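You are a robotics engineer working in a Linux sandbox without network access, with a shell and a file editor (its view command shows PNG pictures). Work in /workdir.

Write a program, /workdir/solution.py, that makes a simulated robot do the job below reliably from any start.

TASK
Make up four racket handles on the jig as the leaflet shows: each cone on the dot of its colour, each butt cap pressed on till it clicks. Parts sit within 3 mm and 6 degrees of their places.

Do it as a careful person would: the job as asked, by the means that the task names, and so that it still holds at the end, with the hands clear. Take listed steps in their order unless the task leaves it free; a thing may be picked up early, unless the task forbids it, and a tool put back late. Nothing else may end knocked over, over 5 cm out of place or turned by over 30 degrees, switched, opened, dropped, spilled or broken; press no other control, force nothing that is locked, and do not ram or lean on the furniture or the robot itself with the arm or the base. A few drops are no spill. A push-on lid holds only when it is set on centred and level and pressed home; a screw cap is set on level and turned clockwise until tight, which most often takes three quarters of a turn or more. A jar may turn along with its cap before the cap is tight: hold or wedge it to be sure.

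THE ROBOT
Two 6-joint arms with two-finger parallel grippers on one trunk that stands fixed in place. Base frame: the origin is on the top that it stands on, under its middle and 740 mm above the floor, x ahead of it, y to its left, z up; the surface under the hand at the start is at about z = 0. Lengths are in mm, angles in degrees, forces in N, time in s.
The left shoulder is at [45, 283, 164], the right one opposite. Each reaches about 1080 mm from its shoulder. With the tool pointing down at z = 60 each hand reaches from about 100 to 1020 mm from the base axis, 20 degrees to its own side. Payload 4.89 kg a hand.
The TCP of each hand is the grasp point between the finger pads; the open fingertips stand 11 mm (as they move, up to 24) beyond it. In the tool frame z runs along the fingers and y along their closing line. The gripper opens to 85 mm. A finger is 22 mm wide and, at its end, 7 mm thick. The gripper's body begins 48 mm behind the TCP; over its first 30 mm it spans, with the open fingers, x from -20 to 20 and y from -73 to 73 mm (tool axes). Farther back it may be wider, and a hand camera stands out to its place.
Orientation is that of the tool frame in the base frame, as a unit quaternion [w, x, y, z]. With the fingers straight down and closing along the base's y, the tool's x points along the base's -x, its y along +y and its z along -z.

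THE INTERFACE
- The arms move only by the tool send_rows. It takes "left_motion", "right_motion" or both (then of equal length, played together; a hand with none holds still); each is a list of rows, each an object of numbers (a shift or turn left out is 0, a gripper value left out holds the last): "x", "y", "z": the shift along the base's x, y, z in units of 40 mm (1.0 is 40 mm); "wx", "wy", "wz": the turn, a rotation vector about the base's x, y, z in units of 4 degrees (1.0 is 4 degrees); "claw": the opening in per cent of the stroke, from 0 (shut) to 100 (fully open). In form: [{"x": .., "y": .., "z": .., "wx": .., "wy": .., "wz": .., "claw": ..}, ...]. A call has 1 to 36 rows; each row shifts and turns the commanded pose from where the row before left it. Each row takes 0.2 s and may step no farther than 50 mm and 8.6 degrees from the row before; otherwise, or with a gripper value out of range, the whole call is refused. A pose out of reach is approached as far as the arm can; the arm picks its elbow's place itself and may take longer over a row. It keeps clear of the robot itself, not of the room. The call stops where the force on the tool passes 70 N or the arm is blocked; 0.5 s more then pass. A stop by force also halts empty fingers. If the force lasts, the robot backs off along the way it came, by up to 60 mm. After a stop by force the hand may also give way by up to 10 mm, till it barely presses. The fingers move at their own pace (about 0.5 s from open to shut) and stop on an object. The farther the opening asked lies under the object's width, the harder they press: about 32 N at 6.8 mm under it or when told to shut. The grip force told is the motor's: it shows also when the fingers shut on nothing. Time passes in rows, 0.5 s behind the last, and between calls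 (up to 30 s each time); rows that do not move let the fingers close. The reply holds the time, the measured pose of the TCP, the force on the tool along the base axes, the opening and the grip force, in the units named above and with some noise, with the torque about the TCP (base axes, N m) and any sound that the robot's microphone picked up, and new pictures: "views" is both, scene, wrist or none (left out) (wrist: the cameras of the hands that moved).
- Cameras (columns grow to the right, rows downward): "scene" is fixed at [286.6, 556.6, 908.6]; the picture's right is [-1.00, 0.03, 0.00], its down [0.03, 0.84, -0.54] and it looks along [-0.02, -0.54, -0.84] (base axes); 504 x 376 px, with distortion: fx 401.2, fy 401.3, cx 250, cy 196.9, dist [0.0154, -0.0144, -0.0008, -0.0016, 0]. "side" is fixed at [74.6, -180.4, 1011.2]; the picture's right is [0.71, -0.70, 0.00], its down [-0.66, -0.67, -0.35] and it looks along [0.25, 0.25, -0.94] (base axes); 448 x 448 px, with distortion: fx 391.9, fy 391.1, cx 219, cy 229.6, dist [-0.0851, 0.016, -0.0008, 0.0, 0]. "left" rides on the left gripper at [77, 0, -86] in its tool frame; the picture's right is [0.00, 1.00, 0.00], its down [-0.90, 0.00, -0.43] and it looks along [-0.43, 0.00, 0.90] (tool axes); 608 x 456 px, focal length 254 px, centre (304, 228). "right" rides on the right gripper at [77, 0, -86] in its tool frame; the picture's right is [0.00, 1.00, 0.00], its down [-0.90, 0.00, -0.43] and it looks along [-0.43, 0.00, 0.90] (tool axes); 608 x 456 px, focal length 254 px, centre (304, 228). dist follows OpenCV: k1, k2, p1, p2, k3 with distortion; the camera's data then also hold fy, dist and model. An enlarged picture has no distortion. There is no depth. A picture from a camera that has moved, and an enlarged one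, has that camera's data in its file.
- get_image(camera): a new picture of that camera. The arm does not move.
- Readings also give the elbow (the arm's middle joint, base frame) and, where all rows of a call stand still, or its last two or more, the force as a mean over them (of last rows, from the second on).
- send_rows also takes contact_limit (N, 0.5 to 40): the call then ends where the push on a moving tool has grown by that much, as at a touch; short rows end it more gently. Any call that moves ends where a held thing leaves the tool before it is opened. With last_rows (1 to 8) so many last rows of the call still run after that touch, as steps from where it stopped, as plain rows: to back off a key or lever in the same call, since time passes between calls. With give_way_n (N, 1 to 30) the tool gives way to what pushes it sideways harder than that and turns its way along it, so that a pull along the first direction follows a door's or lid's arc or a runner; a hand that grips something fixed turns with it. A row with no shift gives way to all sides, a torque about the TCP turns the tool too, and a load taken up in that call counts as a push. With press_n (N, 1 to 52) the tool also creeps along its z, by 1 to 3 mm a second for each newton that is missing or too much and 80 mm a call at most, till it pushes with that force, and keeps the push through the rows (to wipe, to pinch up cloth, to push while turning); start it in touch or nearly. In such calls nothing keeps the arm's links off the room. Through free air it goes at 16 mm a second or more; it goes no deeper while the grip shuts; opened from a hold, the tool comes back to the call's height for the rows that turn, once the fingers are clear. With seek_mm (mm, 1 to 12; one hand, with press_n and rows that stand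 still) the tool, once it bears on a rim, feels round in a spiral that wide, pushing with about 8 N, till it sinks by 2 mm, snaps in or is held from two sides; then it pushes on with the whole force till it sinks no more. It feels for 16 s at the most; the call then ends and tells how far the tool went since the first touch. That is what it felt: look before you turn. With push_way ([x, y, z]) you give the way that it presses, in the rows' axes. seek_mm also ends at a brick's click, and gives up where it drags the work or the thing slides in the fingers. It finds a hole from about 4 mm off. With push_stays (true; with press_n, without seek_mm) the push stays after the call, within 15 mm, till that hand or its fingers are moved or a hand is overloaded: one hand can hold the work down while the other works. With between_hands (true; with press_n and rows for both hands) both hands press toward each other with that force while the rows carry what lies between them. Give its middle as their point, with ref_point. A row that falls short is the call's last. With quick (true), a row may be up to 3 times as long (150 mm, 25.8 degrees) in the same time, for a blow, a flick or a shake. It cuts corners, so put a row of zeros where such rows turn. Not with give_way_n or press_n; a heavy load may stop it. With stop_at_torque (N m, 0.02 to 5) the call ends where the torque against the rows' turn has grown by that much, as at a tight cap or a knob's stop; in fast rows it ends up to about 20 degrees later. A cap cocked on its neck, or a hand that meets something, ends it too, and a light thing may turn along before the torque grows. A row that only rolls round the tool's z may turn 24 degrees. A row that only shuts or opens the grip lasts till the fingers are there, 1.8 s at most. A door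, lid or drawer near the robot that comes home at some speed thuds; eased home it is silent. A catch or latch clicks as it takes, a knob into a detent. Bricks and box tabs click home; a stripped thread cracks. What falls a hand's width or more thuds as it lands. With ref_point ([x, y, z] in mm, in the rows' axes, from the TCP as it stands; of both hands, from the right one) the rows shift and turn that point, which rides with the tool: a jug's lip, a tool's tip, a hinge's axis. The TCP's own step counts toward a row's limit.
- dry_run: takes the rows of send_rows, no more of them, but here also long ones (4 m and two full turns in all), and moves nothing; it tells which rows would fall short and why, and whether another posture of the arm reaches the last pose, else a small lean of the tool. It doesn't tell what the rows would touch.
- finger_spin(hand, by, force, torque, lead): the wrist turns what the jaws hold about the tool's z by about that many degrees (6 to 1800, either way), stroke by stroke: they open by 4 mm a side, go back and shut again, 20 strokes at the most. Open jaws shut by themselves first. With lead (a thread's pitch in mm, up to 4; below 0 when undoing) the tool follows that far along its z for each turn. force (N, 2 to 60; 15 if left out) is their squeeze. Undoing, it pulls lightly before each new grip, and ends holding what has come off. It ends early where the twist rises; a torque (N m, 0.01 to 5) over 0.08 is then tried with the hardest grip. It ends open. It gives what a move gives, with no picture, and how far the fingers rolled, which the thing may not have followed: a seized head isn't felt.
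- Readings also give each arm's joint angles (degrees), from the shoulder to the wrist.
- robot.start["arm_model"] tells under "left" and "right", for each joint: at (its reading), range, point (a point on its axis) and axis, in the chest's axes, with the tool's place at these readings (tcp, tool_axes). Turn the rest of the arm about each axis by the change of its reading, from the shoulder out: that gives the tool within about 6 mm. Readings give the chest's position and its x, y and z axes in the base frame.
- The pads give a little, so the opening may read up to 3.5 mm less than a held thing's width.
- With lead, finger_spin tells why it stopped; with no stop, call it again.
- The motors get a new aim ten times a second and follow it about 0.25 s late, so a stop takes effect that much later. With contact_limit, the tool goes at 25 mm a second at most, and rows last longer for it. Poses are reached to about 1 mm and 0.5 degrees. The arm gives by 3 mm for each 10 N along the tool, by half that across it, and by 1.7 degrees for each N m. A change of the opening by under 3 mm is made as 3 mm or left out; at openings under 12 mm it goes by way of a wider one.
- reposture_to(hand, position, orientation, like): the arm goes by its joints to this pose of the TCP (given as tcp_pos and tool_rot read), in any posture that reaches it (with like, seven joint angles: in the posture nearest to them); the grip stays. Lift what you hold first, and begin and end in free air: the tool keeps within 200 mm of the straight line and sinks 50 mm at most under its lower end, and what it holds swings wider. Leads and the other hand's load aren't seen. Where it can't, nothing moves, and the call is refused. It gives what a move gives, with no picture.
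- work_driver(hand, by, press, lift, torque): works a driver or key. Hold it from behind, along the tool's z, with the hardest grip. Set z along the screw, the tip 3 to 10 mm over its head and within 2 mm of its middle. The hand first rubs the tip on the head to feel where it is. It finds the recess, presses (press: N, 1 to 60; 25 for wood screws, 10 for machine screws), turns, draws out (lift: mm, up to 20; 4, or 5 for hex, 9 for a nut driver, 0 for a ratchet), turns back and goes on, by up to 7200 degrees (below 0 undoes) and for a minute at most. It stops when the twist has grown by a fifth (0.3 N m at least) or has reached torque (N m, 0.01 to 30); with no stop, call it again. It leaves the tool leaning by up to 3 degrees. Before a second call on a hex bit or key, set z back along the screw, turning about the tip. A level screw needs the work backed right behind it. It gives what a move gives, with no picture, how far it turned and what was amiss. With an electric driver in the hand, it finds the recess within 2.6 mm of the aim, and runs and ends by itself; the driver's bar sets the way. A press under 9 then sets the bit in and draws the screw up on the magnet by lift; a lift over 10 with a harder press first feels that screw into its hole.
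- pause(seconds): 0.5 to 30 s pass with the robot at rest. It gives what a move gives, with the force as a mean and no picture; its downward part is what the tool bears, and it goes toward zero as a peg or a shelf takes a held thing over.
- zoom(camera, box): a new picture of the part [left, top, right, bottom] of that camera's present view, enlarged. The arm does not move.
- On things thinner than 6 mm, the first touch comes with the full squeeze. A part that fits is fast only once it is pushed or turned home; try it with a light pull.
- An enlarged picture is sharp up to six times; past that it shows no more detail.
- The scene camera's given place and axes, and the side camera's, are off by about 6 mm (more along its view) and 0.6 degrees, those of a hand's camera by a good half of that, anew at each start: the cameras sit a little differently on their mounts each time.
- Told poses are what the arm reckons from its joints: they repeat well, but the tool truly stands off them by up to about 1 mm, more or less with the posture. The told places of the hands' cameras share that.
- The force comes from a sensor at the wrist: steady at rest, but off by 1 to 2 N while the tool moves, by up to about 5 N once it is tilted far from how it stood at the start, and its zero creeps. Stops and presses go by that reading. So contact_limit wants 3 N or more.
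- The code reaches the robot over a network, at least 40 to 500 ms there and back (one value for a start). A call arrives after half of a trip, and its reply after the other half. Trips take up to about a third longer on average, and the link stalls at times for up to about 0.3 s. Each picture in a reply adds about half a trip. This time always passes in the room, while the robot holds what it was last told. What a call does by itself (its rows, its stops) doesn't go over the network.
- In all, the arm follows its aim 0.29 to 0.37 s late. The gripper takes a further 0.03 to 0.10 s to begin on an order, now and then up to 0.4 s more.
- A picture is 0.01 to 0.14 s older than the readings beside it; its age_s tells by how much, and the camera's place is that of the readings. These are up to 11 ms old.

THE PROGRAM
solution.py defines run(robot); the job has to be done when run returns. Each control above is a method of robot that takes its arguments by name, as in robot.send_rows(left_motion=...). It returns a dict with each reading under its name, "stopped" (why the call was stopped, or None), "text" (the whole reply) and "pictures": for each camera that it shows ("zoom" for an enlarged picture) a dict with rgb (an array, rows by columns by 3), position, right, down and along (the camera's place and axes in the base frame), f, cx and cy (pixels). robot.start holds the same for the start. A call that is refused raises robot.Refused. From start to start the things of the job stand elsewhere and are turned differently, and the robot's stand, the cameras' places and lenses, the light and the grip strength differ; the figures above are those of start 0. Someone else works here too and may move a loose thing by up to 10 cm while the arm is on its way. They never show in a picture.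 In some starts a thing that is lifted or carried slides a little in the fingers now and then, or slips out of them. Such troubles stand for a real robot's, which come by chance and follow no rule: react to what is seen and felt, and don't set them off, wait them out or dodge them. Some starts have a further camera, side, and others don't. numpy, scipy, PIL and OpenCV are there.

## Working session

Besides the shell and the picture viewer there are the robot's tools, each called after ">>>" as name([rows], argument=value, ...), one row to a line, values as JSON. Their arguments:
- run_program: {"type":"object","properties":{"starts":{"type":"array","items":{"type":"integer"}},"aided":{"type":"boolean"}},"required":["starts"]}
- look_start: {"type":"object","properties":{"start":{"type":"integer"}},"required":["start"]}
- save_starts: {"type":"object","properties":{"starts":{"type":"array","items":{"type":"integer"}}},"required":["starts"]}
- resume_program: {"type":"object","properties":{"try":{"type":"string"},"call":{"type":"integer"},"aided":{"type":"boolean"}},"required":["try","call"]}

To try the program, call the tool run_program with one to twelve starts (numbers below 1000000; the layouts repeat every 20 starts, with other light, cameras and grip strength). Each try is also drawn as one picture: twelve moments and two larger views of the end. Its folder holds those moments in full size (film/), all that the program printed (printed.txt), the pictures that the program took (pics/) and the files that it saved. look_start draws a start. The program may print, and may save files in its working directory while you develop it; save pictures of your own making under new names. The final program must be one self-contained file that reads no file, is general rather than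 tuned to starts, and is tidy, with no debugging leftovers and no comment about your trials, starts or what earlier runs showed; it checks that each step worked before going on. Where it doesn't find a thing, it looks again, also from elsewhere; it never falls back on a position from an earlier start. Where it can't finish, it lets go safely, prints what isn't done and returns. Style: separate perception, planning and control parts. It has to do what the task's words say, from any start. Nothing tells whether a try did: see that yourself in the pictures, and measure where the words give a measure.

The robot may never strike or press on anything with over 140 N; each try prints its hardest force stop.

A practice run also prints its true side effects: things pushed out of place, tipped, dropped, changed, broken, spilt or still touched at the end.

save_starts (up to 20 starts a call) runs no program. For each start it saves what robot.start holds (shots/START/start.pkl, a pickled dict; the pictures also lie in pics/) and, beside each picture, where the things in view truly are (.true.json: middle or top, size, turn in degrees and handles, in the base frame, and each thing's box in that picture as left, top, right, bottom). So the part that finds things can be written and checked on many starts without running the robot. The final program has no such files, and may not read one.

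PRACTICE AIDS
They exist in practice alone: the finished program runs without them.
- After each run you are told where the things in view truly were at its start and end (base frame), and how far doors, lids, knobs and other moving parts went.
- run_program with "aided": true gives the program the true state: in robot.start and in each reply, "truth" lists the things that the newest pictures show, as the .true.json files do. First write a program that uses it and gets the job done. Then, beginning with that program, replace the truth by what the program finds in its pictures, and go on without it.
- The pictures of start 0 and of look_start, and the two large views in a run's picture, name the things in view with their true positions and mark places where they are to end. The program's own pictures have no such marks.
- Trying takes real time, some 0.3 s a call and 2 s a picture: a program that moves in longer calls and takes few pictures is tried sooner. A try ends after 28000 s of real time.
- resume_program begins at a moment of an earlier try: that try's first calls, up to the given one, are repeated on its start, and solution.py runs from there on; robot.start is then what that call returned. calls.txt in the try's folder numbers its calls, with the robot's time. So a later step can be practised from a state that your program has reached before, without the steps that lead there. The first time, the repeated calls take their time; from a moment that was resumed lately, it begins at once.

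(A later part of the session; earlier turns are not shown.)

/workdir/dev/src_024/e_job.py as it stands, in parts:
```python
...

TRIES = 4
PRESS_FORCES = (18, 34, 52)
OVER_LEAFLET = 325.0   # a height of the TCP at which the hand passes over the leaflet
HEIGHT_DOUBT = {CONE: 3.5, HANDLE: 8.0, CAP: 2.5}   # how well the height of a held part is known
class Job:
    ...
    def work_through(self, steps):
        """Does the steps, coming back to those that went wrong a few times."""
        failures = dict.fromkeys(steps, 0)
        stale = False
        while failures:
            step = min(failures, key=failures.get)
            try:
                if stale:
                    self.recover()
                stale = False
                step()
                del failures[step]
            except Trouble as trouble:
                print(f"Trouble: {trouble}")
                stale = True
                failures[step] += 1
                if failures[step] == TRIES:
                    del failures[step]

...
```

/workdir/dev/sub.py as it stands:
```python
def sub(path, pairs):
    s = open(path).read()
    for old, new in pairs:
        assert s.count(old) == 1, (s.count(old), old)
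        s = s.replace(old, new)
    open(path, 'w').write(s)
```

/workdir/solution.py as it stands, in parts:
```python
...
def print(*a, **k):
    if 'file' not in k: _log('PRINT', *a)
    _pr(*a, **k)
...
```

```bash
cd /workdir && grep -l "slipped" runs/*/printed.txt; echo; for f in $(grep -l "slipped" runs/02*/printed.txt runs/01[6-9]*/printed.txt); do d=$(dirname $f); echo "== $d"; grep -n -B7 -A1 -i "slip\|left the\|leaves" $d/log.txt | cut -c1-200 | head -30; done 2>&1 | head -150; cat dev/tail.py
```

```text
runs/013_start22/printed.txt
runs/017_start31/printed.txt
runs/018_start20/printed.txt
runs/018_start30/printed.txt
runs/018_start35/printed.txt
runs/018_start39/printed.txt
runs/019_start20/printed.txt
runs/019_start30/printed.txt
runs/019_start35/printed.txt
runs/019_start39/printed.txt
runs/020_start20/printed.txt
runs/020_start30/printed.txt
runs/020_start35/printed.txt
runs/020_start39/printed.txt
runs/021_start44/printed.txt
runs/022_start50/printed.txt
runs/022_start52/printed.txt
runs/022_start53/printed.txt
runs/023_start72/printed.txt
runs/024_start77/printed.txt

== runs/020_start20
34-[ 58  179s]       butt cap [ 405.2 -260.5   15.5] h31.4 t0.0 s1.00 ERR [ 3.2  0.5 -0.5] yaw 2.4 tilt 0
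35-[ 58  179s] == cone 0
36-[ 61  195s]   plan right c2.5 g0 open40 lean1 pick1.1 [ 339.8 -161.4   65.3]
37-[ 63  198s]   examine yellow cone [ 336.8 -161.5   32.6] h-2.8 t0.0 s1.00 ERR [ 0.8  0.5 -0.4] yaw 8.2 tilt 0
38-[ 65  201s]   plan right c1.6 g0 open40 lean0 pick1.1 [ 336.8 -161.5   65.3]
39-[ 72  217s] DROP yellow cone [314.2 -39.8 140.7]
40-[ 73  219s]      right {} [313.1, -48.9, 172.0] F [1.3, 0.1, -0.3] w 51.3  ['heard: thud']
41:[ 73  219s] PRINT Trouble: the yellow cone has slipped out of the fingers
42-[ 85  261s] survey True [ -60. -594.] [744. 750.] ['yellow', 'blue', 'red', 'green'] [('leaflet', array([516.,  78.])), ('heap', array([ 371. , -495.6])), ('heap', array([369., 621.]))]
--
77-[131  380s]   seated red cone [260.2 110.4  52.1] h88.8 t0.0 s0.59 ERR [0.2 0.4 1.1] yaw 17.8 tilt 0 off [-0.6 -0.9  1.5]
78-[131  380s] == cone 3
79-[133  384s]   plan right c2.0 g0 open40 lean1 pick0.9 [ 417.4 -161.1   65.3]
80-[135  387s]   examine green cone [ 417.  -160.6   32.6] h22.2 t0.0 s0.99 ERR [ 1.   0.4 -0.4] yaw 16.2 tilt 0
81-[137  390s]   plan right c1.6 g0 open40 lean0 pick0.9 [ 417.  -160.6   65.3]
82-[143  405s] DROP green cone [ 432.6 -171.5  122.5]
83-[144  407s]      right {} [423.3, -164.4, 152.9] F [0.1, 0.0, -0.3] w 51.6  ['heard: thud']
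84:[144  407s] PRINT Trouble: the green cone has slipped out of the fingers
85-[156  448s] survey True [ -60. -594.] [744. 750.] ['yellow', 'blue', 'red', 'green'] [('leaflet', array([516.,  78.])), ('heap', array([ 371. , -495.6])), ('heap', array([369., 621.]))]
--
139-[236  712s]      right {'contact_limit': 8} [260.4, -29.6, 207.9] F [0.6, 0.2, 0.6] w 24.1 stopped in row 9 (right hand): the force on the tool changed by as muc []
140-[236  712s]   lower True [260.6 -29.   63.5] F [0.6, 0.2, 0.6]
141-[240  720s]   seated handle [260.5 -29.1 138.8] h90.3 t0.0 s1.00 ERR [ 0.5  0.9 -0.2] yaw 0.3 tilt 0 off [-0.   0.2 -0.2]
142-[240  720s] == handle 1
143-[242  724s]   plan right c2.2 g0 open39 lean0 pick1.1 [369.6 310.  148.2]
144-[244  726s]   examine handle [370.1 309.9  83. ] h44.6 t0.0 s0.97 ERR [ 0.1  0.9 -0. ] yaw -0.4 tilt 0
145-[246  728s]   plan right c1.5 g0 open39 lean0 pick1.1 [370.1 309.8 148.2]
146:[253  744s]      right {} [340.9, 205.7, 220.9] F [0.8, 0.6, -0.6] w 0.0 stopped in row 6 (right hand): the held thing left the tool; the comma []
147:[253  744s] PRINT Trouble: the handle has slipped out of the fingers
148-[266  777s] survey True [ -60. -594.] [744. 750.] ['yellow', 'blue', 'red', 'green'] [('leaflet', array([516.,  78.])), ('heap', array([ 371. , -495.6])), ('heap', array([369., 621.]))]
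== runs/020_start30
38-[ 63  166s]     track True yellow cone [ 407.5 -160.4   32.6] h-0.7 t0.4 s0.99 ERR [-0.5 -1.4 -0.4] yaw -0.7 tilt 0 moved [-0.2 -4.4  0. ]
39-[ 63  166s]     track True blue cone [ 483.9 -246.3   32.6] h-5.2 t0.8 s0.96 ERR [ 0.9 -1.3 -0.4] yaw 11.8 tilt 0 moved [ 1.  -4.5 -0. ]
40-[ 63  166s]     track True green cone [ 453.7 -176.2   32.6] h-8.3 t0.6 s1.00 ERR [-0.3 -1.2 -0.4] yaw -6.3 tilt 0 moved [ 0.2 -4.3 -0. ]
41-[ 63  166s]     track True butt cap [ 416.4 -114.6   13. ] h-0.9 t25.5 s0.93 ERR [-0.6 -0.6  0. ] yaw 1.1 tilt 27 moved [ 1.7 -4.2 -0. ]
42-[ 64  167s]   examine blue cone [ 483.9 -246.2   32.6] h-2.5 t0.0 s0.96 ERR [ 0.9 -1.2 -0.4] yaw 14.5 tilt 0
43-[ 66  169s]   plan right c1.5 g0 open40 lean0 pick0.9 [ 483.9 -246.2   65.3]
44-[ 72  182s] DROP blue cone [ 412.7 -169.3  116.2]
45:[ 73  185s] PRINT Trouble: the blue cone has slipped out of the fingers
46-[ 85  220s] survey True [ -54. -594.] [786. 750.] ['yellow', 'blue', 'red', 'green'] [('leaflet', array([552.,  96.])), ('heap', array([ 426., -495.])), ('heap', array([420., 633.]))]
--
108-[153  389s] == cone 1
109-[156  417s]   plan left c12.5 g1.2 open40 lean35 pick6.0 [ 460.2 -190.1   43.9]
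110-[157  418s]     track True blue cone [ 483.6 -201.    18.4] h163.8 t79.7 s1.00 ERR [-1.4  0.   0.4] yaw -12.2 tilt 80 moved [-0.1 -4.   0. ]
111-[157  418s]     track True butt cap [ 361.6 -122.6   15.5] h-9.5 t0.0 s0.70 ERR [-0.4 -1.6 -0.5] yaw 0.5 tilt 0 moved [-2.1 -5.   8. ]
112-[158  419s]   examine blue cone [ 481.7 -200.3   19.7] h167.3 t79.7 s1.00 ERR [-3.3  0.7  1.7] yaw -8.7 tilt 80
113-[160  424s]   plan left c11.2 g0.5 open40 lean35 pick6.1 [ 460.9 -194.    41. ]
114-[167  441s] DROP blue cone [ 399.7 -119.3  104.2]
115:[168  443s] PRINT Trouble: the blue cone has slipped out of the fingers
116-[180  487s] survey True [ -54. -594.] [786. 750.] ['yellow', 'blue', 'red', 'green'] [('leaflet', array([552.,  96.])), ('heap', array([ 426., -495.])), ('heap', array([420., 633.]))]
--
206-[308  949s]   seated handle [262.5  24.3 138.6] h57.2 t0.1 s1.00 ERR [-0.5  0.3 -0.4] yaw 0.2 tilt 0 off [ 0.  -0.1 -0.4]
207-[308  949s] == handle 0
208-[310  952s]   plan left c2.2 g0 open39 lean0 pick1.1 [346.8 302.2 148.2]
209-[312  954s]   examine handle [346.6 301.8  83. ] h-0.8 t0.0 s0.98 ERR [-0.4 -0.2 -0. ] yaw -0.8 tilt 0
210-[314  956s]   plan left c1.6 g0 open39 lean0 pick1.1 [346.6 301.7 148.2]
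211-[320  970s] DROP handle [261.4 218.9 189.3]
212-[321  971s]      left {} [288.2, 240.8, 244.0] F [0.5, 0.3, -0.2] w 50.7  ['heard: thud, thud']
213:[321  971s] PRINT Trouble: the handle has slipped out of the fingers
214-[333  994s] survey True [ -54. -594.] [786. 750.] ['yellow', 'blue', 'red', 'green'] [('leaflet', array([552.,  96.])), ('heap', array([ 426., -495.])), ('heap', array([420., 633.]))]
--
== runs/020_start35
34-[ 58  163s]       butt cap [ 359.8 -380.3   15.5] h1.6 t0.0 s0.98 ERR [ 2.8  0.7 -0.5] yaw 1.6 tilt 0
35-[ 58  163s] == cone 3
36-[ 61  176s]   plan right c2.6 g0 open40 lean0 pick0.9 [ 408.9 -358.4   65.3]
37-[ 62  177s]     track True cone board [ 399.  -345.5    4. ] h0.3 t0.0 s0.83 ERR [ -1.   -0.5 -13. ] yaw 0.3 tilt 0 moved [-3.8 -1.9 -0. ]
38-[ 63  178s]   examine yellow cone [ 406.9 -359.7   32.6] h-4.1 t0.0 s1.00 ERR [ 0.9 -0.7 -0.4] yaw 17.9 tilt 0
39-[ 65  182s]   plan right c1.6 g0 open40 lean0 pick0.9 [ 406.9 -359.7   65.3]
40-[ 71  199s] DROP yellow cone [ 393.7 -236.   128.2]
41:[ 72  201s] PRINT Trouble: the yellow cone has slipped out of the fingers
42-[ 84  241s] survey True [ -54. -750.] [792. 600.] ['green', 'red', 'blue', 'yellow'] [('leaflet', array([ 570., -114.])), ('heap', array([ 423., -654.])), ('heap', array([420., 474.]))]
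--
89-[155  572s]      right {'contact_limit': 5} [204.4, 2.6, 31.9] F [0.2, -0.1, 0.9] w 25.2 stopped in row 3 (right hand): the force on the tool changed by as muc []
90-[159  580s]   plan right c10.4 g0.5 open40 lean35 pick5.0 [206.2   3.6  32.7]
91-[160  581s]     track True jig [ 318.8 -114.2   25.8] h26.6 t0.0 s0.97 ERR [  0.8  -0.2 -35.2] yaw 0.6 tilt 0 moved [0.6 1.  0. ]
92-[161  583s]   examine green cone [224.3  12.8  10.8] h-151.3 t78.2 s1.00 ERR [ 0.3 -1.2  0.8] yaw -10.3 tilt 81
93-[163  586s]   plan right c9.7 g0.5 open40 lean33 pick4.4 [206.1   2.1  32.6]
94-[169  603s] DROP green cone [270.5   7.1 108. ]
95-[170  605s]      right {} [254.3, -4.2, 131.1] F [-0.7, -0.9, -1.5] w 51.2  ['heard: thud']
96:[170  605s] PRINT Trouble: the green cone has slipped out of the fingers
97-[182  661s] survey True [ -54. -750.] [792. 600.] ['green', 'red', 'blue', 'yellow'] [('leaflet', array([ 570., -114.])), ('heap', array([ 423., -654.])), ('heap', array([420., 474.]))]
--
179-[313 1038s]   seated handle [413.3 -68.3 138.6] h26.8 t0.1 s1.00 ERR [ 0.3 -0.3 -0.4] yaw 0.8 tilt 0 off [ 0.2 -0.4 -0.4]
180-[313 1038s] == handle 2
181-[315 1041s]   plan right c2.0 g0 open39 lean1 pick1.1 [362.2 233.  148.2]
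182-[317 1043s]   examine handle [362.6 234.2  83. ] h40.4 t0.0 s0.96 ERR [ 0.6 -0.8 -0. ] yaw 1.4 tilt 0
183-[319 1045s]   plan right c1.5 g0 open39 lean0 pick1.1 [362.6 234.2 148.2]
184-[327 1063s] DROP handle [365.9  75.1 190.9]
185-[328 1065s]      right {} [374.1, 89.7, 253.8] F [0.0, 0.9, -0.4] w 50.8  ['heard: thud']
186:[328 1065s] PRINT Trouble: the handle has slipped out of the fingers
187-[340 1111s] survey True [ -54. -750.] [792. 600.] ['green', 'red', 'blue', 'yellow'] [('leaflet', array([ 570., -114.])), ('heap', array([ 423., -654.])), ('heap', array([420., 474.]))]
--
== runs/020_start39
33-[ 58  162s]       butt cap [ 337.7 -376.5   12.6] h15.0 t21.5 s1.00 ERR [-0.3  2.5 -0.4] yaw -3.0 tilt 21
34-[ 58  162s]       butt cap [ 231.2 -208.6   11.8] h8.8 t17.9 s0.96 ERR [ 0.2  2.4 -1.2] yaw 0.8 tilt 22
35-[ 58  162s] == cone 2
36-[ 62  180s]   plan left c2.3 g0 open40 lean1 pick0.9 [ 237.7 -330.1   65.3]
37-[ 64  182s]   examine red cone [ 238.1 -331.9   32.6] h2.2 t0.0 s1.00 ERR [ 1.1  0.1 -0.4] yaw 2.2 tilt 0
38-[ 66  185s]   plan left c1.6 g0 open40 lean0 pick0.9 [ 238.1 -331.9   65.3]
39-[ 73  203s] DROP red cone [ 205.  -324.5  113.4]
40:[ 74  205s] PRINT Trouble: the red cone has slipped out of the fingers
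41-[ 87  247s] survey True [ -60. -696.] [637. 648.] ['yellow', 'blue', 'red', 'green'] [('leaflet', array([414., -63.])), ('heap', array([270., 528.])), ('heap', array([ 267., -600.]))]
--
75-[133  372s]   seated green cone [159.7  82.5  52.4] h90.3 t0.1 s0.64 ERR [-0.3  1.5  1.4] yaw -5.7 tilt 0 off [-0.6  0.9  1.8]
76-[133  372s] == cone 0
77-[135  376s]   plan right c3.2 g0 open40 lean0 pick1.7 [ 271.7 -285.6   65.3]
78-[137  378s]   examine yellow cone [ 271.8 -285.6   32.6] h14.9 t0.0 s1.00 ERR [ 0.8  1.4 -0.4] yaw 15.9 tilt 0
79-[139  382s]   plan right c2.4 g0 open40 lean0 pick1.7 [ 271.8 -285.6   65.3]
80-[145  399s] DROP yellow cone [ 264.4 -259.7  156.9]
81-[146  401s]      right {} [277.8, -251.6, 185.5] F [0.1, -1.0, 1.4] w 51.7  ['heard: thud']
82:[146  401s] PRINT Trouble: the yellow cone has slipped out of the fingers
83-[159  457s] survey True [ -60. -696.] [637. 648.] ['yellow', 'blue', 'red', 'green'] [('leaflet', array([414., -63.])), ('heap', array([270., 528.])), ('heap', array([ 267., -600.]))]
--
144-[258  753s]     track False handle [286.4 210.3  83. ] h45.2 t0.4 s0.86 ERR [-0.6  1.3 -0. ] yaw -0.8 tilt 0 moved [0. 0. 0.]
145-[258  753s]     track True handle [284.3 282.8  83. ] h1.2 t0.5 s0.99 ERR [-1.7  1.8 -0. ] yaw 0.2 tilt 0 moved [4.4 3.8 0. ]
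146-[259  754s]   examine handle [205.6 281.9  83. ] h45.6 t0.0 s0.96 ERR [-0.4  1.9 -0. ] yaw -0.4 tilt 0
147-[261  757s]   plan right c1.5 g0 open39 lean0 pick1.1 [205.6 281.9 148.2]
148-[263  758s]   examine handle [205.6 281.3  83. ] h45.7 t0.0 s0.92 ERR [-0.4  1.3 -0. ] yaw -0.3 tilt 0
149-[265  760s]   plan right c1.5 g0 open39 lean0 pick1.1 [205.6 281.3 148.2]
150-[271  774s] DROP handle [189.6 273.5 153.3]
151:[272  776s] PRINT Trouble: the handle has slipped out of the fingers
152-[286  812s] survey True [ -60. -696.] [637. 648.] ['yellow', 'blue', 'red', 'green'] [('leaflet', array([414., -63.])), ('heap', array([270., 528.])), ('heap', array([ 267., -600.]))]
--
== runs/021_start44
151-[309  964s]   seated butt cap [159.5  19.3 211.4] h89.4 t1.1 s1.00 off [-0.  -0.1  0.4]
152-[312  972s]      left {'contact_limit': 5} [160.0, 19.0, 243.1] F [-0.1, -0.2, 1.6] w 0.0 stopped in row 12 (left hand): the force on the tool changed by as muc []
153-[313  978s]      left {'press_n': 18, 'push_way': [0, 0, -1]} [159.9, 18.7, 241.8] F [0.4, 0.8, 18.9] w 0.0  ['heard: snap']
154-[316  985s] == butt cap 1
155-[319  989s]   plan left c3.4 g0 open44 lean0 pick2.2 [ 165.8 -131.8   36.8]
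156-[321  992s]   examine butt cap [ 166.2 -132.2   15.5] h2.9 t0.0 s0.99
157-[323  994s]   plan left c3.1 g0 open44 lean0 pick2.2 [ 166.2 -132.2   36.8]
158:[327 1007s]      left {'contact_limit': 12} [165.9, -131.4, 112.0] F [0.4, -0.2, 0.1] w 1.2 stopped in row 17 (left hand): the held thing left the tool; the comma []
159:[329 1012s] PRINT Trouble: the butt cap has slipped out of the fingers
160-[340 1036s] survey True [ -60. -552.] [642. 798.] ['yellow', 'blue', 'red', 'green'] [('leaflet', array([420.,  84.])), ('heap', array([ 273., -447.])), ('heap', array([270., 675.]))]
== runs/022_start50
116-[213  638s]      right {'contact_limit': 8} [261.8, 24.4, 204.1] F [0.0, 0.1, 1.0] w 24.0 stopped in row 11 (right hand): the force on the tool changed by as mu []
117-[213  638s]   lower True [262.3  25.7  63.3] F [0.0, 0.1, 1.0]
118-[217  646s]   seated handle [262.2  25.6 138.8] h56.7 t0.1 s1.00 off [-0.1  0.4 -0.2]
119-[217  646s] == handle 0
120-[219  649s]   plan right c2.1 g0 open39 lean0 pick1.1 [346.9 303.5 148.2]
121-[221  651s]   examine handle [347.  303.3  83. ] h43.8 t0.0 s1.00
122-[223  653s]   plan right c1.6 g0 open39 lean0 pick1.1 [347.  303.3 148.2]
123:[229  669s]      right {} [346.7, 211.7, 289.2] F [0.3, 0.4, -0.1] w 0.0 stopped in row 4 (right hand): the held thing left the tool; the comma []
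124:[229  669s] PRINT Trouble: the handle has slipped out of the fingers
125-[241  693s] survey True [ -54. -594.] [786. 756.] ['yellow', 'blue', 'red', 'green'] [('leaflet', array([558.,  96.])), ('heap', array([ 421.5, -499.2])), ('heap', array([423., 624.]))]
== runs/022_start52
114-[239  708s]   lower True [112.5 158.6  63. ] F [-0.3, 0.0, 1.6]
115-[243  715s]   seated handle [112.8 159.  138.4] h173.4 t0.2 s1.00 off [-0.1  0.1 -0.6]
116-[243  715s] == handle 3


# ---- development only ----
import pickle as _pk, time as _tm, traceback as _tb
np.set_printoptions(precision=1, suppress=True, linewidth=200)
_S = dict(n=0, truth=[], t0=_tm.time(), rec=[], save=True, rgb=None)
_NAMES = {'cone': 'handle cone', 'handle': 'wooden handle', 'butt cap': 'butt cap', 'jig': 'handle jig'}
def _log(*a):
    with open('log.txt', 'a') as f: print(f"[{_S['n']:3d} {_tm.time() - _S['t0']:4.0f}s]", *a, file=f)
def _err(th, pose=None):
    c = [k for k in _S['truth'] if k['name'] == _NAMES.get(th.shape.name, th.shape.name)]
    if pose is not None: th = replace(th, pose=pose)
    if not c: return ''
    k = min(c, key=lambda k: length(th.centre[:2] - k['centre'][:2]) + abs(th.centre[2] - k['centre'][2]) * .3)
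    return f" ERR {th.centre - k['centre']} yaw {(heading(th.pose) - k['yaw'] + 22.5) % 45 - 22.5:.1f} tilt {k['tilt']}"
def _d(th, pose=None):
    t = th if pose is None else replace(th, pose=pose)
    return f"{th.label} {t.centre} h{heading(t.pose):.1f} t{t.tilt:.1f} s{th.score:.2f}" + _err(t)
def _draw(view, things, name):
    if not _S['save']: return
    im = np.ascontiguousarray(view.rgb[..., ::-1]).copy()
    for t in things:
        pl = inverse(view.eye) @ t.pose
        for u in view.pixels(carry(pl, outline(view, t.shape, pl, 60)[0])) - .5:
            if np.abs(u).max() < 1e4: cv2.circle(im, tuple((u * 16).round().astype(int)), 14, (255, 0, 255), -1, cv2.LINE_AA, 4)
    cv2.imwrite(f"o{_S['n']:03d}_{name}.jpg", im)
_vi = View.__init__
def _vinit(self, picture, *a, **k):
    _vi(self, picture, *a, **k); self.rgb = picture['rgb']; self.n = _S['n']; self.whole = a[2] if len(a) > 2 else None
def _plain(x):
    if isinstance(x, View): return ('View', x.n, x.whole and x.whole.n, x.camera.mount, x.camera.balance, _plain(x.masks))
    if isinstance(x, Thing): return ('Thing', x.shape.name, x.pose, x.colour, x.score, id(x), [(p.corners, p.cylinder) for p in x.shape.pieces] if x.shape.name in ('rod', 'gripper', 'heap') else None)
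    if isinstance(x, Bench): return ('Bench', {k: _plain(v) for k, v in vars(x).items() if k != 'seated'}, [(s.name, k) for s, k in x.seated])
    if isinstance(x, list): return [_plain(y) for y in x]
    if isinstance(x, Camera): return ('Camera',)
    if callable(x): return ('fn', x.__name__)
    return x
def _case(name, a):
    if _S['save']:
        with open('cases.pkl', 'ab') as f: _pk.dump((name, _S['n'], _plain(list(a)), _S['truth']), f)
View.__init__ = _vinit
_call = Link.call
def _c(self, control, **a):
    r = _call(self, control, **a); _S['n'] += 1
    if r.get('truth'): _S['truth'] = r['truth']['things'] if isinstance(r['truth'], dict) else r['truth']
    if _S['save']:
        rr = dict(r); rr['pictures'] = {k: {**p, 'rgb': cv2.imencode('.png', p['rgb'])[1]} for k, p in (r.get('pictures') or {}).items()}
        with open('rec.pkl', 'ab') as f: _pk.dump((control, a, rr), f)
    heard = [l for l in r['text'].splitlines() if not l.startswith(('time', 'left', 'right', 'chest', 'stopped', 'truth', 'head pan'))]
    if control == 'send_rows':
        h = 'left' if 'left_motion' in a else 'right'; o = {k: v for k, v in a.items() if 'motion' not in k}
        if r['stopped'] or heard or 'press_n' in o:
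            _log('    ', h, o, r[h + '_tcp_pos'], 'F', r[h + '_ft_force'], 'w', r[h + '_width'], (r['stopped'] or '')[:70], [x[:150] for x in heard])
    if control == 'dry_run' and 'every row is in reach' not in r['text']: _log('  DRY', r['text'][:400])
    return r
Link.call = _c
def _wrap(name, after):
    f = globals()[name]
    def g(*a, **k):
        _case(name, a)
        try: r = f(*a, **k)
        except Trouble as e:
            _log('  ', name, 'TROUBLE', e)
            if isinstance(a[0], View): _draw(a[0], [], name + '_bad')
            raise
        after(r, *a, **k); return r
    globals()[name] = g
def _a_survey(r, views, b):
    _log('survey', r, b.low, b.high, b.dots, [(c.shape.name, c.pose[:2, 3]) for c in b.clutter])
    for t in [b.jig] + b.boards + b.loose if b.jig else []: _log('     ', _d(t))
    if b.jig: _draw(views[1], [b.jig] + b.boards + b.loose, 'survey')
_wrap('survey', _a_survey)
_wrap('measure_room', lambda *a: None)
_wrap('calibrate', lambda r, c, v, j: _log('calibrate', len(v), np.round(c.mount[:3, 3], 2).tolist(), np.round(difference(np.eye(4), c.mount)[1], 2).tolist()))
_wrap('examine', lambda r, v, p, b: (_log('  examine', _d(p)), _draw(v, [p], 'examine')))
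_wrap('find_held', lambda r, v, l, t: (_log('  held', _d(r, t @ r.pose), 'moved', *difference(l.pose @ shift(z=l.shape.top), r.pose @ shift(z=l.shape.top))), _draw(v, [replace(r, pose=t @ r.pose)], 'held')))
_wrap('find_seated', lambda r, v, s, o: (_log('  seated', _d(r), 'off', r.centre - s.centre), _draw(v, [r], 'seated')))
_tr = track
def track(view, thing, *a):
    _case('track', (view, thing) + a); c = thing.centre; r = _tr(view, thing, *a)
    if not r or length(thing.centre - c) > 4 or thing.shape is JIG and length(thing.centre - c) > .7: _log('    track', r, _d(thing), 'moved', thing.centre - c)
    return r
def _wm(cls, name, before=None, after=None):
    f = getattr(cls, name)
    def g(self, *a, **k):
        if before: before(self, *a, **k)
        r = f(self, *a, **k)
        if after: after(self, r, *a, **k)
        return r
    setattr(cls, name, g)
_wm(Job, 'finish_station', lambda j, s, k: _log('==', s.name, k))
_wm(Job, 'approach', None, lambda j, p, *a: _log('  plan', p and f'{p.side} c{p.cost:.1f} g{p.grasp.cost} open{p.grasp.opening} lean{lean(-p.pick.tool[:3, 2]):.0f} pick{p.pick.cost:.1f} {p.pick.tool[:3, 3]}'))
_wm(Job, 'lower', lambda j, seek: _log('  lower from', j.hand.held.pose[:3, 3], f't{j.hand.held.tilt:.1f}'), lambda j, r, seek: _log('  lower', r, j.hand.held.pose[:3, 3], 'F', j.link.readings[j.hand.side + '_ft_force']))
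_wm(Planner, 'route', None, lambda p, r, side, g, *a: r is None and _log('  NOROUTE', side, g[:3, 3]))
_pr = print
def print(*a, **k):
    if 'file' not in k: _log('PRINT', *a)
    _pr(*a, **k)
_run = run
def run(robot):
    if _S['save']:
        with open('rec.pkl', 'wb') as f: _pk.dump(('start', {}, {k: v for k, v in robot.start.items() if k != 'pictures'}), f)
    try: _run(robot)
    except Exception:
        _log(_tb.format_exc()); raise
```

```bash
cd /workdir && python - <<'E'
import sys; sys.path.insert(0,'dev')
from sub import sub
sub('src/e_job.py',[
("""TRIES = 4
""","""TRIES = 4
SETBACKS = (Trouble, ValueError, cv2.error)   # the last two come from pictures that allow no fit
"""),
("""            except Trouble as trouble:
                print(f"Trouble: {trouble}")
                stale = True""","""            except SETBACKS as trouble:
                print(f"Trouble: {trouble}")
                stale = True"""),
("""        except Trouble as trouble:
            print(f"Trouble: {trouble}")
    undone""","""        except SETBACKS as trouble:
            print(f"Trouble: {trouble}")
    undone"""),
])
E
./build.sh final && python dev/lint.py 110; grep -n -i -E "open\(|pickle|imwrite|truth|start [0-9]|trial|debug|TODO|\brun [0-9]" solution.py; cp solution.py dev/final_025.py; rm -rf dev/src_025; cp -r src dev/src_025; md5sum solution.py; tail -14 solution.py
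```

```text
1921 solution.py
unused run 1913
unused arg flat places 606
0 []
e9fdcd03bb0d04547a600247873735af  solution.py
        return missing + [f"the cap of station {station + 1} has not clicked"
                          for shape, station in self.bench.seated
                          if shape is CAP and station not in self.bench.clicked]


def run(robot):
    job = Job(robot)
    for stage in (job.work, job.leave):
        try:
            stage()
        except SETBACKS as trouble:
            print(f"Trouble: {trouble}")
    undone = job.undone()
    print("Not done: " + "; ".join(undone) if undone else "All four handles are made up.")
```

>>> run_program(starts=[79,80,81,82,83,84,85,86,87,88])

```text
start 79: the program ran to its end; ended at 824 s after 456 calls; force stops 0; side effects: none; picture: runs/025_start79/film.png
truly, at the start (base frame, mm): handle jig middle [160.0, -25.0, 61.0], turned -90.0 degrees; handle cone middle [319.0, -223.0, 33.0], turned 134.0 degrees; wooden handle middle [206.0, 279.0, 83.0], turned 91.0 degrees; handle cone middle [237.0, -332.0, 33.0], turned 0.0 degrees; wooden handle middle [207.0, 207.0, 83.0], turned 91.0 degrees; handle cone middle [340.0, -284.0, 33.0], turned -173.0 degrees; wooden handle middle [286.0, 281.0, 83.0], turned 91.0 degrees; handle cone middle [271.0, -287.0, 33.0], turned 89.0 degrees; wooden handle middle [287.0, 209.0, 83.0], turned 91.0 degrees; butt cap middle [141.0, -240.0, 16.0], turned -136.0 degrees; butt cap middle [338.0, -379.0, 13.0], turned 153.0 degrees; butt cap middle [231.0, -211.0, 13.0], turned -37.0 degrees; butt cap middle [196.0, -273.0, 16.0], turned 107.0 degrees; handle leaflet middle [512.0, -60.0, 133.0], turned -93.0 degrees; red t-shirt middle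 [267.0, -594.0, 32.0], its own corners (two of the hem, then the upper outer ends) [[346.0, -590.0, 1.0], [274.0, -598.0, 1.0], [218.0, -496.0, 1.0], [322.0, -671.0, 1.0]], the middle of its top edge [183.0, -572.0, 5.0], 21% lying open; cone board middle [250.0, -295.0, 17.0], turned -90.0 degrees
truly, at the end (base frame, mm): handle jig middle [160.0, -25.0, 61.0], turned -90.0 degrees; handle cone middle [160.0, 80.0, 51.0], turned 150.0 degrees; wooden handle middle [160.0, 80.0, 139.0], turned 90.0 degrees; handle cone middle [160.0, 10.0, 51.0], turned 42.0 degrees; wooden handle middle [160.0, 10.0, 139.0], turned 90.0 degrees; handle cone middle [160.0, -60.0, 51.0], turned -122.0 degrees; wooden handle middle [160.0, -130.0, 139.0], turned 90.0 degrees; handle cone middle [160.0, -130.0, 51.0], turned 145.0 degrees; wooden handle middle [160.0, -60.0, 139.0], turned 90.0 degrees; butt cap middle [160.0, -60.0, 211.0], turned -135.0 degrees; butt cap middle [160.0, -130.0, 211.0], turned -45.0 degrees; butt cap middle [160.0, 80.0, 211.0], turned -46.0 degrees; butt cap middle [160.0, 10.0, 211.0], turned 135.0 degrees
Trouble: something is in the way of the fingers at the blue cone
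All four handles are made up.

start 80: the program ran to its end; ended at 843 s after 479 calls; force stops 0; side effects: none; picture: runs/025_start80/film.png
truly, at the start (base frame, mm): handle jig middle [260.0, 75.0, 61.0], turned -90.0 degrees; handle cone middle [416.0, -161.0, 33.0], turned 6.0 degrees; wooden handle middle [290.0, 381.0, 83.0], turned 90.0 degrees; handle cone middle [309.0, -238.0, 33.0], turned 64.0 degrees; wooden handle middle [290.0, 309.0, 83.0], turned 90.0 degrees; handle cone middle [337.0, -106.0, 25.0], turned -144.0 degrees; wooden handle middle [370.0, 381.0, 83.0], turned 90.0 degrees; handle cone middle [336.0, -162.0, 33.0], turned 124.0 degrees; wooden handle middle [370.0, 309.0, 83.0], turned 90.0 degrees; butt cap middle [246.0, -143.0, 16.0], turned -72.0 degrees; butt cap middle [244.0, -264.0, 16.0], turned -162.0 degrees; butt cap middle [414.0, -211.0, 16.0], turned -2.0 degrees; butt cap middle [402.0, -261.0, 16.0], turned 74.0 degrees; handle leaflet middle [607.0, 71.0, 133.0], turned -89.0 degrees; red t-shirt middle [367.0, -494.0, 32.0], its own corners (two of the hem, then the upper outer ends) [[446.0, -490.0, 1.0], [374.0, -498.0, 1.0], [318.0, -396.0, 1.0], [422.0, -571.0, 1.0]], the middle of its top edge [283.0, -472.0, 5.0], 21% lying open; cone board middle [351.0, -200.0, 17.0], turned -91.0 degrees
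truly, at the end (base frame, mm): handle jig middle [260.0, 75.0, 61.0], turned -90.0 degrees; handle cone middle [260.0, 180.0, 51.0], turned 134.0 degrees; wooden handle middle [260.0, 40.0, 139.0], turned 90.0 degrees; handle cone middle [260.0, 110.0, 51.0], turned 112.0 degrees; wooden handle middle [260.0, -30.0, 139.0], turned 90.0 degrees; handle cone middle [260.0, 41.0, 51.0], turned -120.0 degrees; wooden handle middle [260.0, 180.0, 139.0], turned 45.0 degrees; handle cone middle [260.0, -30.0, 51.0], turned 117.0 degrees; wooden handle middle [260.0, 110.0, 139.0], turned 90.0 degrees; butt cap middle [260.0, 180.0, 211.0], turned -90.0 degrees; butt cap middle [260.0, 110.0, 211.0], turned -180.0 degrees; butt cap middle [260.0, 40.0, 211.0], turned 0.0 degrees; butt cap middle [260.0, -30.0, 211.0], turned 90.0 degrees
Trouble: the fingers have missed the green cone
All four handles are made up.

start 81: the program ran to its end; ended at 760 s after 425 calls; force stops 0; side effects: none; picture: runs/025_start81/film.png
truly, at the start (base frame, mm): handle jig middle [160.0, 75.0, 61.0], turned -90.0 degrees; handle cone middle [299.0, -170.0, 33.0], turned -152.0 degrees; wooden handle middle [200.0, 364.0, 83.0], turned 105.0 degrees; handle cone middle [193.0, -254.0, 33.0], turned -61.0 degrees; wooden handle middle [218.0, 294.0, 83.0], turned 105.0 degrees; handle cone middle [347.0, -177.0, 33.0], turned 48.0 degrees; wooden handle middle [277.0, 384.0, 83.0], turned 105.0 degrees; handle cone middle [231.0, -112.0, 25.0], turned -112.0 degrees; wooden handle middle [295.0, 314.0, 83.0], turned 105.0 degrees; butt cap middle [255.0, -267.0, 16.0], turned 71.0 degrees; butt cap middle [310.0, -281.0, 12.0], turned -131.0 degrees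; butt cap middle [207.0, -159.0, 16.0], turned 90.0 degrees; butt cap middle [314.0, -110.0, 12.0], turned -179.0 degrees; handle leaflet middle [510.0, 88.0, 133.0], turned -91.0 degrees; cone board middle [250.0, -195.0, 17.0], turned -90.0 degrees; red t-shirt middle [267.0, -494.0, 32.0], its own corners (two of the hem, then the upper outer ends) [[346.0, -490.0, 1.0], [274.0, -498.0, 1.0], [218.0, -396.0, 1.0], [322.0, -571.0, 1.0]], the middle of its top edge [183.0, -472.0, 5.0], 21% lying open
truly, at the end (base frame, mm): handle jig middle [160.0, 75.0, 61.0], turned -90.0 degrees; handle cone middle [160.0, 180.0, 51.0], turned -91.0 degrees; wooden handle middle [160.0, -30.0, 139.0], turned 90.0 degrees; handle cone middle [160.0, 110.0, 51.0], turned -61.0 degrees; wooden handle middle [160.0, 110.0, 139.0], turned 90.0 degrees; handle cone middle [160.0, 40.0, 51.0], turned 52.0 degrees; wooden handle middle [160.0, 180.0, 139.0], turned 90.0 degrees; handle cone middle [160.0, -30.0, 51.0], turned -86.0 degrees; wooden handle middle [160.0, 40.0, 139.0], turned 89.0 degrees; butt cap middle [160.0, 40.0, 211.0], turned 90.0 degrees; butt cap middle [160.0, 180.0, 211.0], turned 45.0 degrees; butt cap middle [160.0, -30.0, 211.0], turned 90.0 degrees; butt cap middle [160.0, 110.0, 212.0], turned 180.0 degrees; unwinder leaflet middle [529.0, -365.0, 813.0], turned -90.0 degrees
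All four handles are made up.

start 82: the program ran to its end; ended at 911 s after 434 calls; force stops 0; side effects: none; picture: runs/025_start82/film.png
truly, at the start (base frame, mm): handle jig middle [158.0, 210.0, 61.0], turned -169.0 degrees; handle cone middle [373.0, -118.0, 33.0], turned 32.0 degrees; wooden handle middle [240.0, 431.0, 83.0], turned 90.0 degrees; handle cone middle [347.0, -177.0, 33.0], turned 67.0 degrees; wooden handle middle [240.0, 359.0, 83.0], turned 90.0 degrees; handle cone middle [351.0, -62.0, 25.0], turned 142.0 degrees; wooden handle middle [320.0, 431.0, 83.0], turned 90.0 degrees; handle cone middle [308.0, -109.0, 33.0], turned 90.0 degrees; wooden handle middle [320.0, 359.0, 83.0], turned 90.0 degrees; butt cap middle [204.0, -150.0, 16.0], turned 138.0 degrees; butt cap middle [286.0, -230.0, 12.0], turned 6.0 degrees; butt cap middle [252.0, -58.0, 12.0], turned -26.0 degrees; butt cap middle [257.0, -181.0, 16.0], turned 90.0 degrees; handle leaflet middle [561.0, 75.0, 133.0], turned -91.0 degrees; cone board middle [300.0, -145.0, 17.0], turned -90.0 degrees; cradle leaflet middle [579.0, 565.0, 813.0], turned -90.0 degrees
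truly, at the end (base frame, mm): handle jig middle [158.0, 210.0, 61.0], turned -169.0 degrees; handle cone middle [261.0, 231.0, 51.0], turned 33.0 degrees; wooden handle middle [55.0, 189.0, 139.0], turned -169.0 degrees; handle cone middle [192.0, 217.0, 51.0], turned 120.0 degrees; wooden handle middle [261.0, 231.0, 139.0], turned 102.0 degrees; handle cone middle [124.0, 203.0, 51.0], turned 180.0 degrees; wooden handle middle [124.0, 203.0, 139.0], turned -124.0 degrees; handle cone middle [55.0, 190.0, 51.0], turned -154.0 degrees; wooden handle middle [192.0, 217.0, 139.0], turned 101.0 degrees; butt cap middle [192.0, 217.0, 211.0], turned -169.0 degrees; butt cap middle [124.0, 203.0, 211.0], turned -169.0 degrees; butt cap middle [55.0, 189.0, 211.0], turned -33.0 degrees; butt cap middle [261.0, 231.0, 211.0], turned 147.0 degrees
All four handles are made up.

start 83: the program ran to its end; ended at 741 s after 430 calls; force stops 0; side effects: none; picture: runs/025_start83/film.png
truly, at the start (base frame, mm): handle jig middle [206.0, 151.0, 61.0], turned -103.0 degrees; handle cone middle [360.0, -144.0, 33.0], turned -31.0 degrees; wooden handle middle [240.0, 431.0, 83.0], turned 90.0 degrees; handle cone middle [320.0, -195.0, 33.0], turned -84.0 degrees; wooden handle middle [240.0, 359.0, 83.0], turned 90.0 degrees; handle cone middle [391.0, -201.0, 33.0], turned 39.0 degrees; wooden handle middle [320.0, 431.0, 83.0], turned 90.0 degrees; handle cone middle [363.0, -87.0, 33.0], turned 128.0 degrees; wooden handle middle [320.0, 359.0, 83.0], turned 90.0 degrees; butt cap middle [202.0, -109.0, 16.0], turned 90.0 degrees; butt cap middle [207.0, -212.0, 16.0], turned -154.0 degrees; butt cap middle [313.0, -47.0, 8.0], turned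 167.0 degrees; butt cap middle [263.0, -56.0, 12.0], turned -91.0 degrees; handle leaflet middle [549.0, 138.0, 133.0], turned -91.0 degrees; cone board middle [300.0, -145.0, 17.0], turned -90.0 degrees; handle board middle [280.0, 395.0, 22.0], turned -90.0 degrees
truly, at the end (base frame, mm): handle jig middle [206.0, 151.0, 61.0], turned -103.0 degrees; handle cone middle [230.0, 253.0, 51.0], turned 13.0 degrees; wooden handle middle [230.0, 253.0, 139.0], turned -148.0 degrees; handle cone middle [214.0, 186.0, 51.0], turned -1.0 degrees; wooden handle middle [182.0, 49.0, 139.0], turned 76.0 degrees; handle cone middle [198.0, 118.0, 51.0], turned 59.0 degrees; wooden handle middle [214.0, 185.0, 139.0], turned 32.0 degrees; handle cone middle [182.0, 49.0, 51.0], turned 120.0 degrees; wooden handle middle [198.0, 117.0, 139.0], turned 122.0 degrees; butt cap middle [198.0, 117.0, 211.0], turned 122.0 degrees; butt cap middle [182.0, 49.0, 211.0], turned -149.0 degrees; butt cap middle [214.0, 185.0, 211.0], turned 167.0 degrees; butt cap middle [230.0, 253.0, 212.0], turned -103.0 degrees
All four handles are made up.

start 84: the program ran to its end; ended at 976 s after 486 calls; force stops 0; side effects: none; picture: runs/025_start84/film.png
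truly, at the start (base frame, mm): handle jig middle [160.0, 125.0, 61.0], turned -90.0 degrees; handle cone middle [306.0, -100.0, 33.0], turned -5.0 degrees; wooden handle middle [205.0, 428.0, 83.0], turned 88.0 degrees; handle cone middle [271.0, -177.0, 33.0], turned 63.0 degrees; wooden handle middle [203.0, 356.0, 83.0], turned 88.0 degrees; handle cone middle [338.0, -181.0, 33.0], turned 90.0 degrees; wooden handle middle [285.0, 426.0, 83.0], turned 88.0 degrees; handle cone middle [298.0, -52.0, 25.0], turned -59.0 degrees; wooden handle middle [282.0, 354.0, 83.0], turned 88.0 degrees; butt cap middle [167.0, -132.0, 16.0], turned -132.0 degrees; butt cap middle [180.0, -197.0, 16.0], turned 177.0 degrees; butt cap middle [204.0, -60.0, 12.0], turned 82.0 degrees; butt cap middle [226.0, -195.0, 16.0], turned 0.0 degrees; handle leaflet middle [513.0, 81.0, 133.0], turned -88.0 degrees; handle board middle [244.0, 391.0, 22.0], turned -92.0 degrees; cone board middle [250.0, -145.0, 17.0], turned -90.0 degrees
truly, at the end (base frame, mm): handle jig middle [160.0, 125.0, 61.0], turned -90.0 degrees; handle cone middle [160.0, 230.0, 51.0], turned 44.0 degrees; wooden handle middle [160.0, 230.0, 139.0], turned 180.0 degrees; handle cone middle [160.0, 160.0, 51.0], turned 89.0 degrees; wooden handle middle [160.0, 90.0, 139.0], turned 90.0 degrees; handle cone middle [160.0, 90.0, 51.0], turned 101.0 degrees; wooden handle middle [160.0, 160.0, 139.0], turned -45.0 degrees; handle cone middle [160.0, 20.0, 51.0], turned -57.0 degrees; wooden handle middle [160.0, 20.0, 139.0], turned 90.0 degrees; butt cap middle [160.0, 90.0, 211.0], turned -135.0 degrees; butt cap middle [160.0, 160.0, 211.0], turned -135.0 degrees; butt cap middle [160.0, 230.0,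 211.0], turned 45.0 degrees; butt cap middle [160.0, 20.0, 211.0], turned 0.0 degrees; unwinder leaflet middle [529.0, -315.0, 813.0], turned -90.0 degrees
Trouble: the butt cap cannot be made out in the fingers
All four handles are made up.

start 85: the program ran to its end; ended at 774 s after 457 calls; force stops 0; side effects: none; picture: runs/025_start85/film.png
truly, at the start (base frame, mm): handle jig middle [219.0, 87.0, 61.0], turned 161.0 degrees; handle cone middle [388.0, -109.0, 33.0], turned 90.0 degrees; wooden handle middle [240.0, 431.0, 83.0], turned 90.0 degrees; handle cone middle [308.0, -181.0, 33.0], turned 90.0 degrees; wooden handle middle [240.0, 359.0, 83.0], turned 90.0 degrees; handle cone middle [367.0, -153.0, 33.0], turned -166.0 degrees; wooden handle middle [320.0, 431.0, 83.0], turned 90.0 degrees; handle cone middle [328.0, -83.0, 33.0], turned 165.0 degrees; wooden handle middle [320.0, 359.0, 83.0], turned 90.0 degrees; butt cap middle [416.0, 37.0, 8.0], turned -123.0 degrees; butt cap middle [373.0, -230.0, 12.0], turned 61.0 degrees; butt cap middle [257.0, -109.0, 16.0], turned 90.0 degrees; butt cap middle [257.0, -181.0, 16.0], turned 90.0 degrees; handle leaflet middle [565.0, 105.0, 133.0], turned -87.0 degrees; handle board middle [280.0, 395.0, 22.0], turned -90.0 degrees; cone board middle [300.0, -145.0, 17.0], turned -90.0 degrees
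truly, at the end (base frame, mm): handle jig middle [219.0, 87.0, 61.0], turned 161.0 degrees; handle cone middle [318.0, 54.0, 51.0], turned 127.0 degrees; wooden handle middle [120.0, 121.0, 139.0], turned 161.0 degrees; handle cone middle [252.0, 76.0, 51.0], turned 120.0 degrees; wooden handle middle [252.0, 76.0, 139.0], turned 26.0 degrees; handle cone middle [186.0, 99.0, 51.0], turned -125.0 degrees; wooden handle middle [318.0, 53.0, 139.0], turned 26.0 degrees; handle cone middle [120.0, 121.0, 51.0], turned -151.0 degrees; wooden handle middle [186.0, 98.0, 139.0], turned 26.0 degrees; butt cap middle [186.0, 98.0, 211.0], turned -154.0 degrees; butt cap middle [318.0, 53.0, 211.0], turned -154.0 degrees; butt cap middle [120.0, 121.0, 212.0], turned 71.0 degrees; butt cap middle [253.0, 75.0, 212.0], turned 117.0 degrees
Trouble: the fingers have missed the butt cap
All four handles are made up.

start 86: the program ran to its end; ended at 753 s after 434 calls; force stops 0; side effects: none; picture: runs/025_start86/film.png
truly, at the start (base frame, mm): handle jig middle [197.0, 20.0, 61.0], turned -135.0 degrees; handle cone middle [363.0, -175.0, 33.0], turned 96.0 degrees; wooden handle middle [240.0, 336.0, 83.0], turned 96.0 degrees; handle cone middle [305.0, -195.0, 33.0], turned 161.0 degrees; wooden handle middle [238.0, 264.0, 83.0], turned 88.0 degrees; handle cone middle [357.0, -222.0, 33.0], turned 62.0 degrees; wooden handle middle [320.0, 333.0, 83.0], turned 92.0 degrees; handle cone middle [262.0, -145.0, 10.0], turned 172.0 degrees; wooden handle middle [318.0, 261.0, 83.0], turned 90.0 degrees; butt cap middle [376.0, -331.0, 12.0], turned 89.0 degrees; butt cap middle [212.0, -331.0, 12.0], turned -142.0 degrees; butt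 cap middle [311.0, -258.0, 16.0], turned 90.0 degrees; butt cap middle [257.0, -281.0, 16.0], turned 90.0 degrees; handle leaflet middle [555.0, 15.0, 133.0], turned -87.0 degrees; cone board middle [300.0, -245.0, 17.0], turned -90.0 degrees; red t-shirt middle [317.0, -544.0, 32.0], its own corners (two of the hem, then the upper outer ends) [[396.0, -540.0, 1.0], [324.0, -548.0, 1.0], [268.0, -446.0, 1.0], [372.0, -621.0, 1.0]], the middle of its top edge [233.0, -522.0, 5.0], 21% lying open
truly, at the end (base frame, mm): handle jig middle [197.0, 20.0, 61.0], turned -135.0 degrees; handle cone middle [271.0, 95.0, 51.0], turned 130.0 degrees; wooden handle middle [123.0, -54.0, 139.0], turned 90.0 degrees; handle cone middle [222.0, 45.0, 51.0], turned -123.0 degrees; wooden handle middle [172.0, -5.0, 139.0], turned 90.0 degrees; handle cone middle [172.0, -5.0, 51.0], turned 94.0 degrees; wooden handle middle [271.0, 95.0, 139.0], turned 90.0 degrees; handle cone middle [123.0, -54.0, 51.0], turned -149.0 degrees; wooden handle middle [222.0, 45.0, 139.0], turned 90.0 degrees; butt cap middle [271.0, 95.0, 211.0], turned -90.0 degrees; butt cap middle [123.0, -54.0, 211.0], turned 90.0 degrees; butt cap middle [222.0, 45.0, 211.0], turned 91.0 degrees; butt cap middle [172.0, -5.0, 211.0], turned 90.0 degrees
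All four handles are made up.

start 87: the program ran to its end; ended at 935 s after 456 calls; force stops 0; side effects: none; picture: runs/025_start87/film.png
truly, at the start (base frame, mm): handle jig middle [151.0, 44.0, 61.0], turned -100.0 degrees; handle cone middle [211.0, -147.0, 25.0], turned -19.0 degrees; wooden handle middle [203.0, 330.0, 83.0], turned 86.0 degrees; handle cone middle [276.0, -223.0, 33.0], turned -56.0 degrees; wooden handle middle [198.0, 259.0, 83.0], turned 86.0 degrees; handle cone middle [306.0, -285.0, 33.0], turned 56.0 degrees; wooden handle middle [283.0, 324.0, 83.0], turned 86.0 degrees; handle cone middle [320.0, -160.0, 25.0], turned 154.0 degrees; wooden handle middle [278.0, 252.0, 83.0], turned 86.0 degrees; butt cap middle [152.0, -209.0, 16.0], turned 90.0 degrees; butt cap middle [157.0, -361.0, 8.0], turned -133.0 degrees; butt cap middle [200.0, -229.0, 16.0], turned 168.0 degrees; butt cap middle [207.0, -281.0, 16.0], turned 90.0 degrees; handle leaflet middle [519.0, 17.0, 133.0], turned -88.0 degrees; cone board middle [250.0, -245.0, 17.0], turned -90.0 degrees; red t-shirt middle [267.0, -544.0, 32.0], its own corners (two of the hem, then the upper outer ends) [[346.0, -540.0, 1.0], [274.0, -548.0, 1.0], [218.0, -446.0, 1.0], [322.0, -621.0, 1.0]], the middle of its top edge [183.0, -522.0, 5.0], 21% lying open
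truly, at the end (base frame, mm): handle jig middle [151.0, 44.0, 61.0], turned -100.0 degrees; handle cone middle [170.0, 147.0, 51.0], turned 3.0 degrees; wooden handle middle [133.0, -59.0, 139.0], turned 80.0 degrees; handle cone middle [157.0, 79.0, 51.0], turned 20.0 degrees; wooden handle middle [170.0, 147.0, 139.0], turned 79.0 degrees; handle cone middle [144.0, 10.0, 51.0], turned 109.0 degrees; wooden handle middle [157.0, 78.0, 139.0], turned 80.0 degrees; handle cone middle [132.0, -59.0, 51.0], turned 139.0 degrees; wooden handle middle [145.0, 10.0, 139.0], turned 80.0 degrees; butt cap middle [133.0, -59.0, 211.0], turned 80.0 degrees; butt cap middle [205.0, -343.0, 8.0], turned 68.0 degrees; butt cap middle [145.0, 10.0, 211.0], turned 170.0 degrees; butt cap middle [157.0, 78.0, 211.0], turned 125.0 degrees
Trouble: the butt cap has slipped out of the fingers
Trouble: the butt cap is not where it was
Trouble: the butt cap is not where it was
Trouble: the butt cap is not where it was
Not done: station 4 has no butt cap

start 88: the program ran to its end; ended at 941 s after 484 calls; force stops 0; side effects: none; picture: runs/025_start88/film.png
truly, at the start (base frame, mm): handle jig middle [210.0, 125.0, 61.0], turned -90.0 degrees; handle cone middle [363.0, -48.0, 25.0], turned 136.0 degrees; wooden handle middle [240.0, 431.0, 83.0], turned 90.0 degrees; handle cone middle [354.0, -195.0, 33.0], turned 29.0 degrees; wooden handle middle [240.0, 359.0, 83.0], turned 90.0 degrees; handle cone middle [377.0, -142.0, 33.0], turned 161.0 degrees; wooden handle middle [320.0, 431.0, 83.0], turned 90.0 degrees; handle cone middle [311.0, -114.0, 33.0], turned 90.0 degrees; wooden handle middle [320.0, 359.0, 83.0], turned 90.0 degrees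; butt cap middle [215.0, -138.0, 16.0], turned 54.0 degrees; butt cap middle [236.0, -232.0, 13.0], turned 101.0 degrees; butt cap middle [300.0, -66.0, 13.0], turned 11.0 degrees; butt cap middle [260.0, -186.0, 16.0], turned 90.0 degrees; handle leaflet middle [570.0, 141.0, 133.0], turned -88.0 degrees; cone board middle [303.0, -150.0, 17.0], turned -90.0 degrees
truly, at the end (base frame, mm): handle jig middle [210.0, 125.0, 61.0], turned -90.0 degrees; handle cone middle [210.0, 230.0, 51.0], turned 170.0 degrees; wooden handle middle [210.0, 230.0, 139.0], turned -180.0 degrees; handle cone middle [210.0, 160.0, 51.0], turned 75.0 degrees; wooden handle middle [210.0, 20.0, 139.0], turned 90.0 degrees; handle cone middle [210.0, 90.0, 51.0], turned -166.0 degrees; wooden handle middle [210.0, 160.0, 139.0], turned 44.0 degrees; handle cone middle [210.0, 20.0, 51.0], turned 124.0 degrees; wooden handle middle [210.0, 90.0, 139.0], turned 90.0 degrees; butt cap middle [210.0, 20.0, 211.0], turned 45.0 degrees; butt cap middle [210.0, 230.0, 211.0], turned -45.0 degrees; butt cap middle [210.0, 160.0, 211.0], turned 0.0 degrees; butt cap middle [210.0, 90.0, 211.0], turned 90.0 degrees
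Trouble: the butt cap has slipped out of the fingers
All four handles are made up.
```

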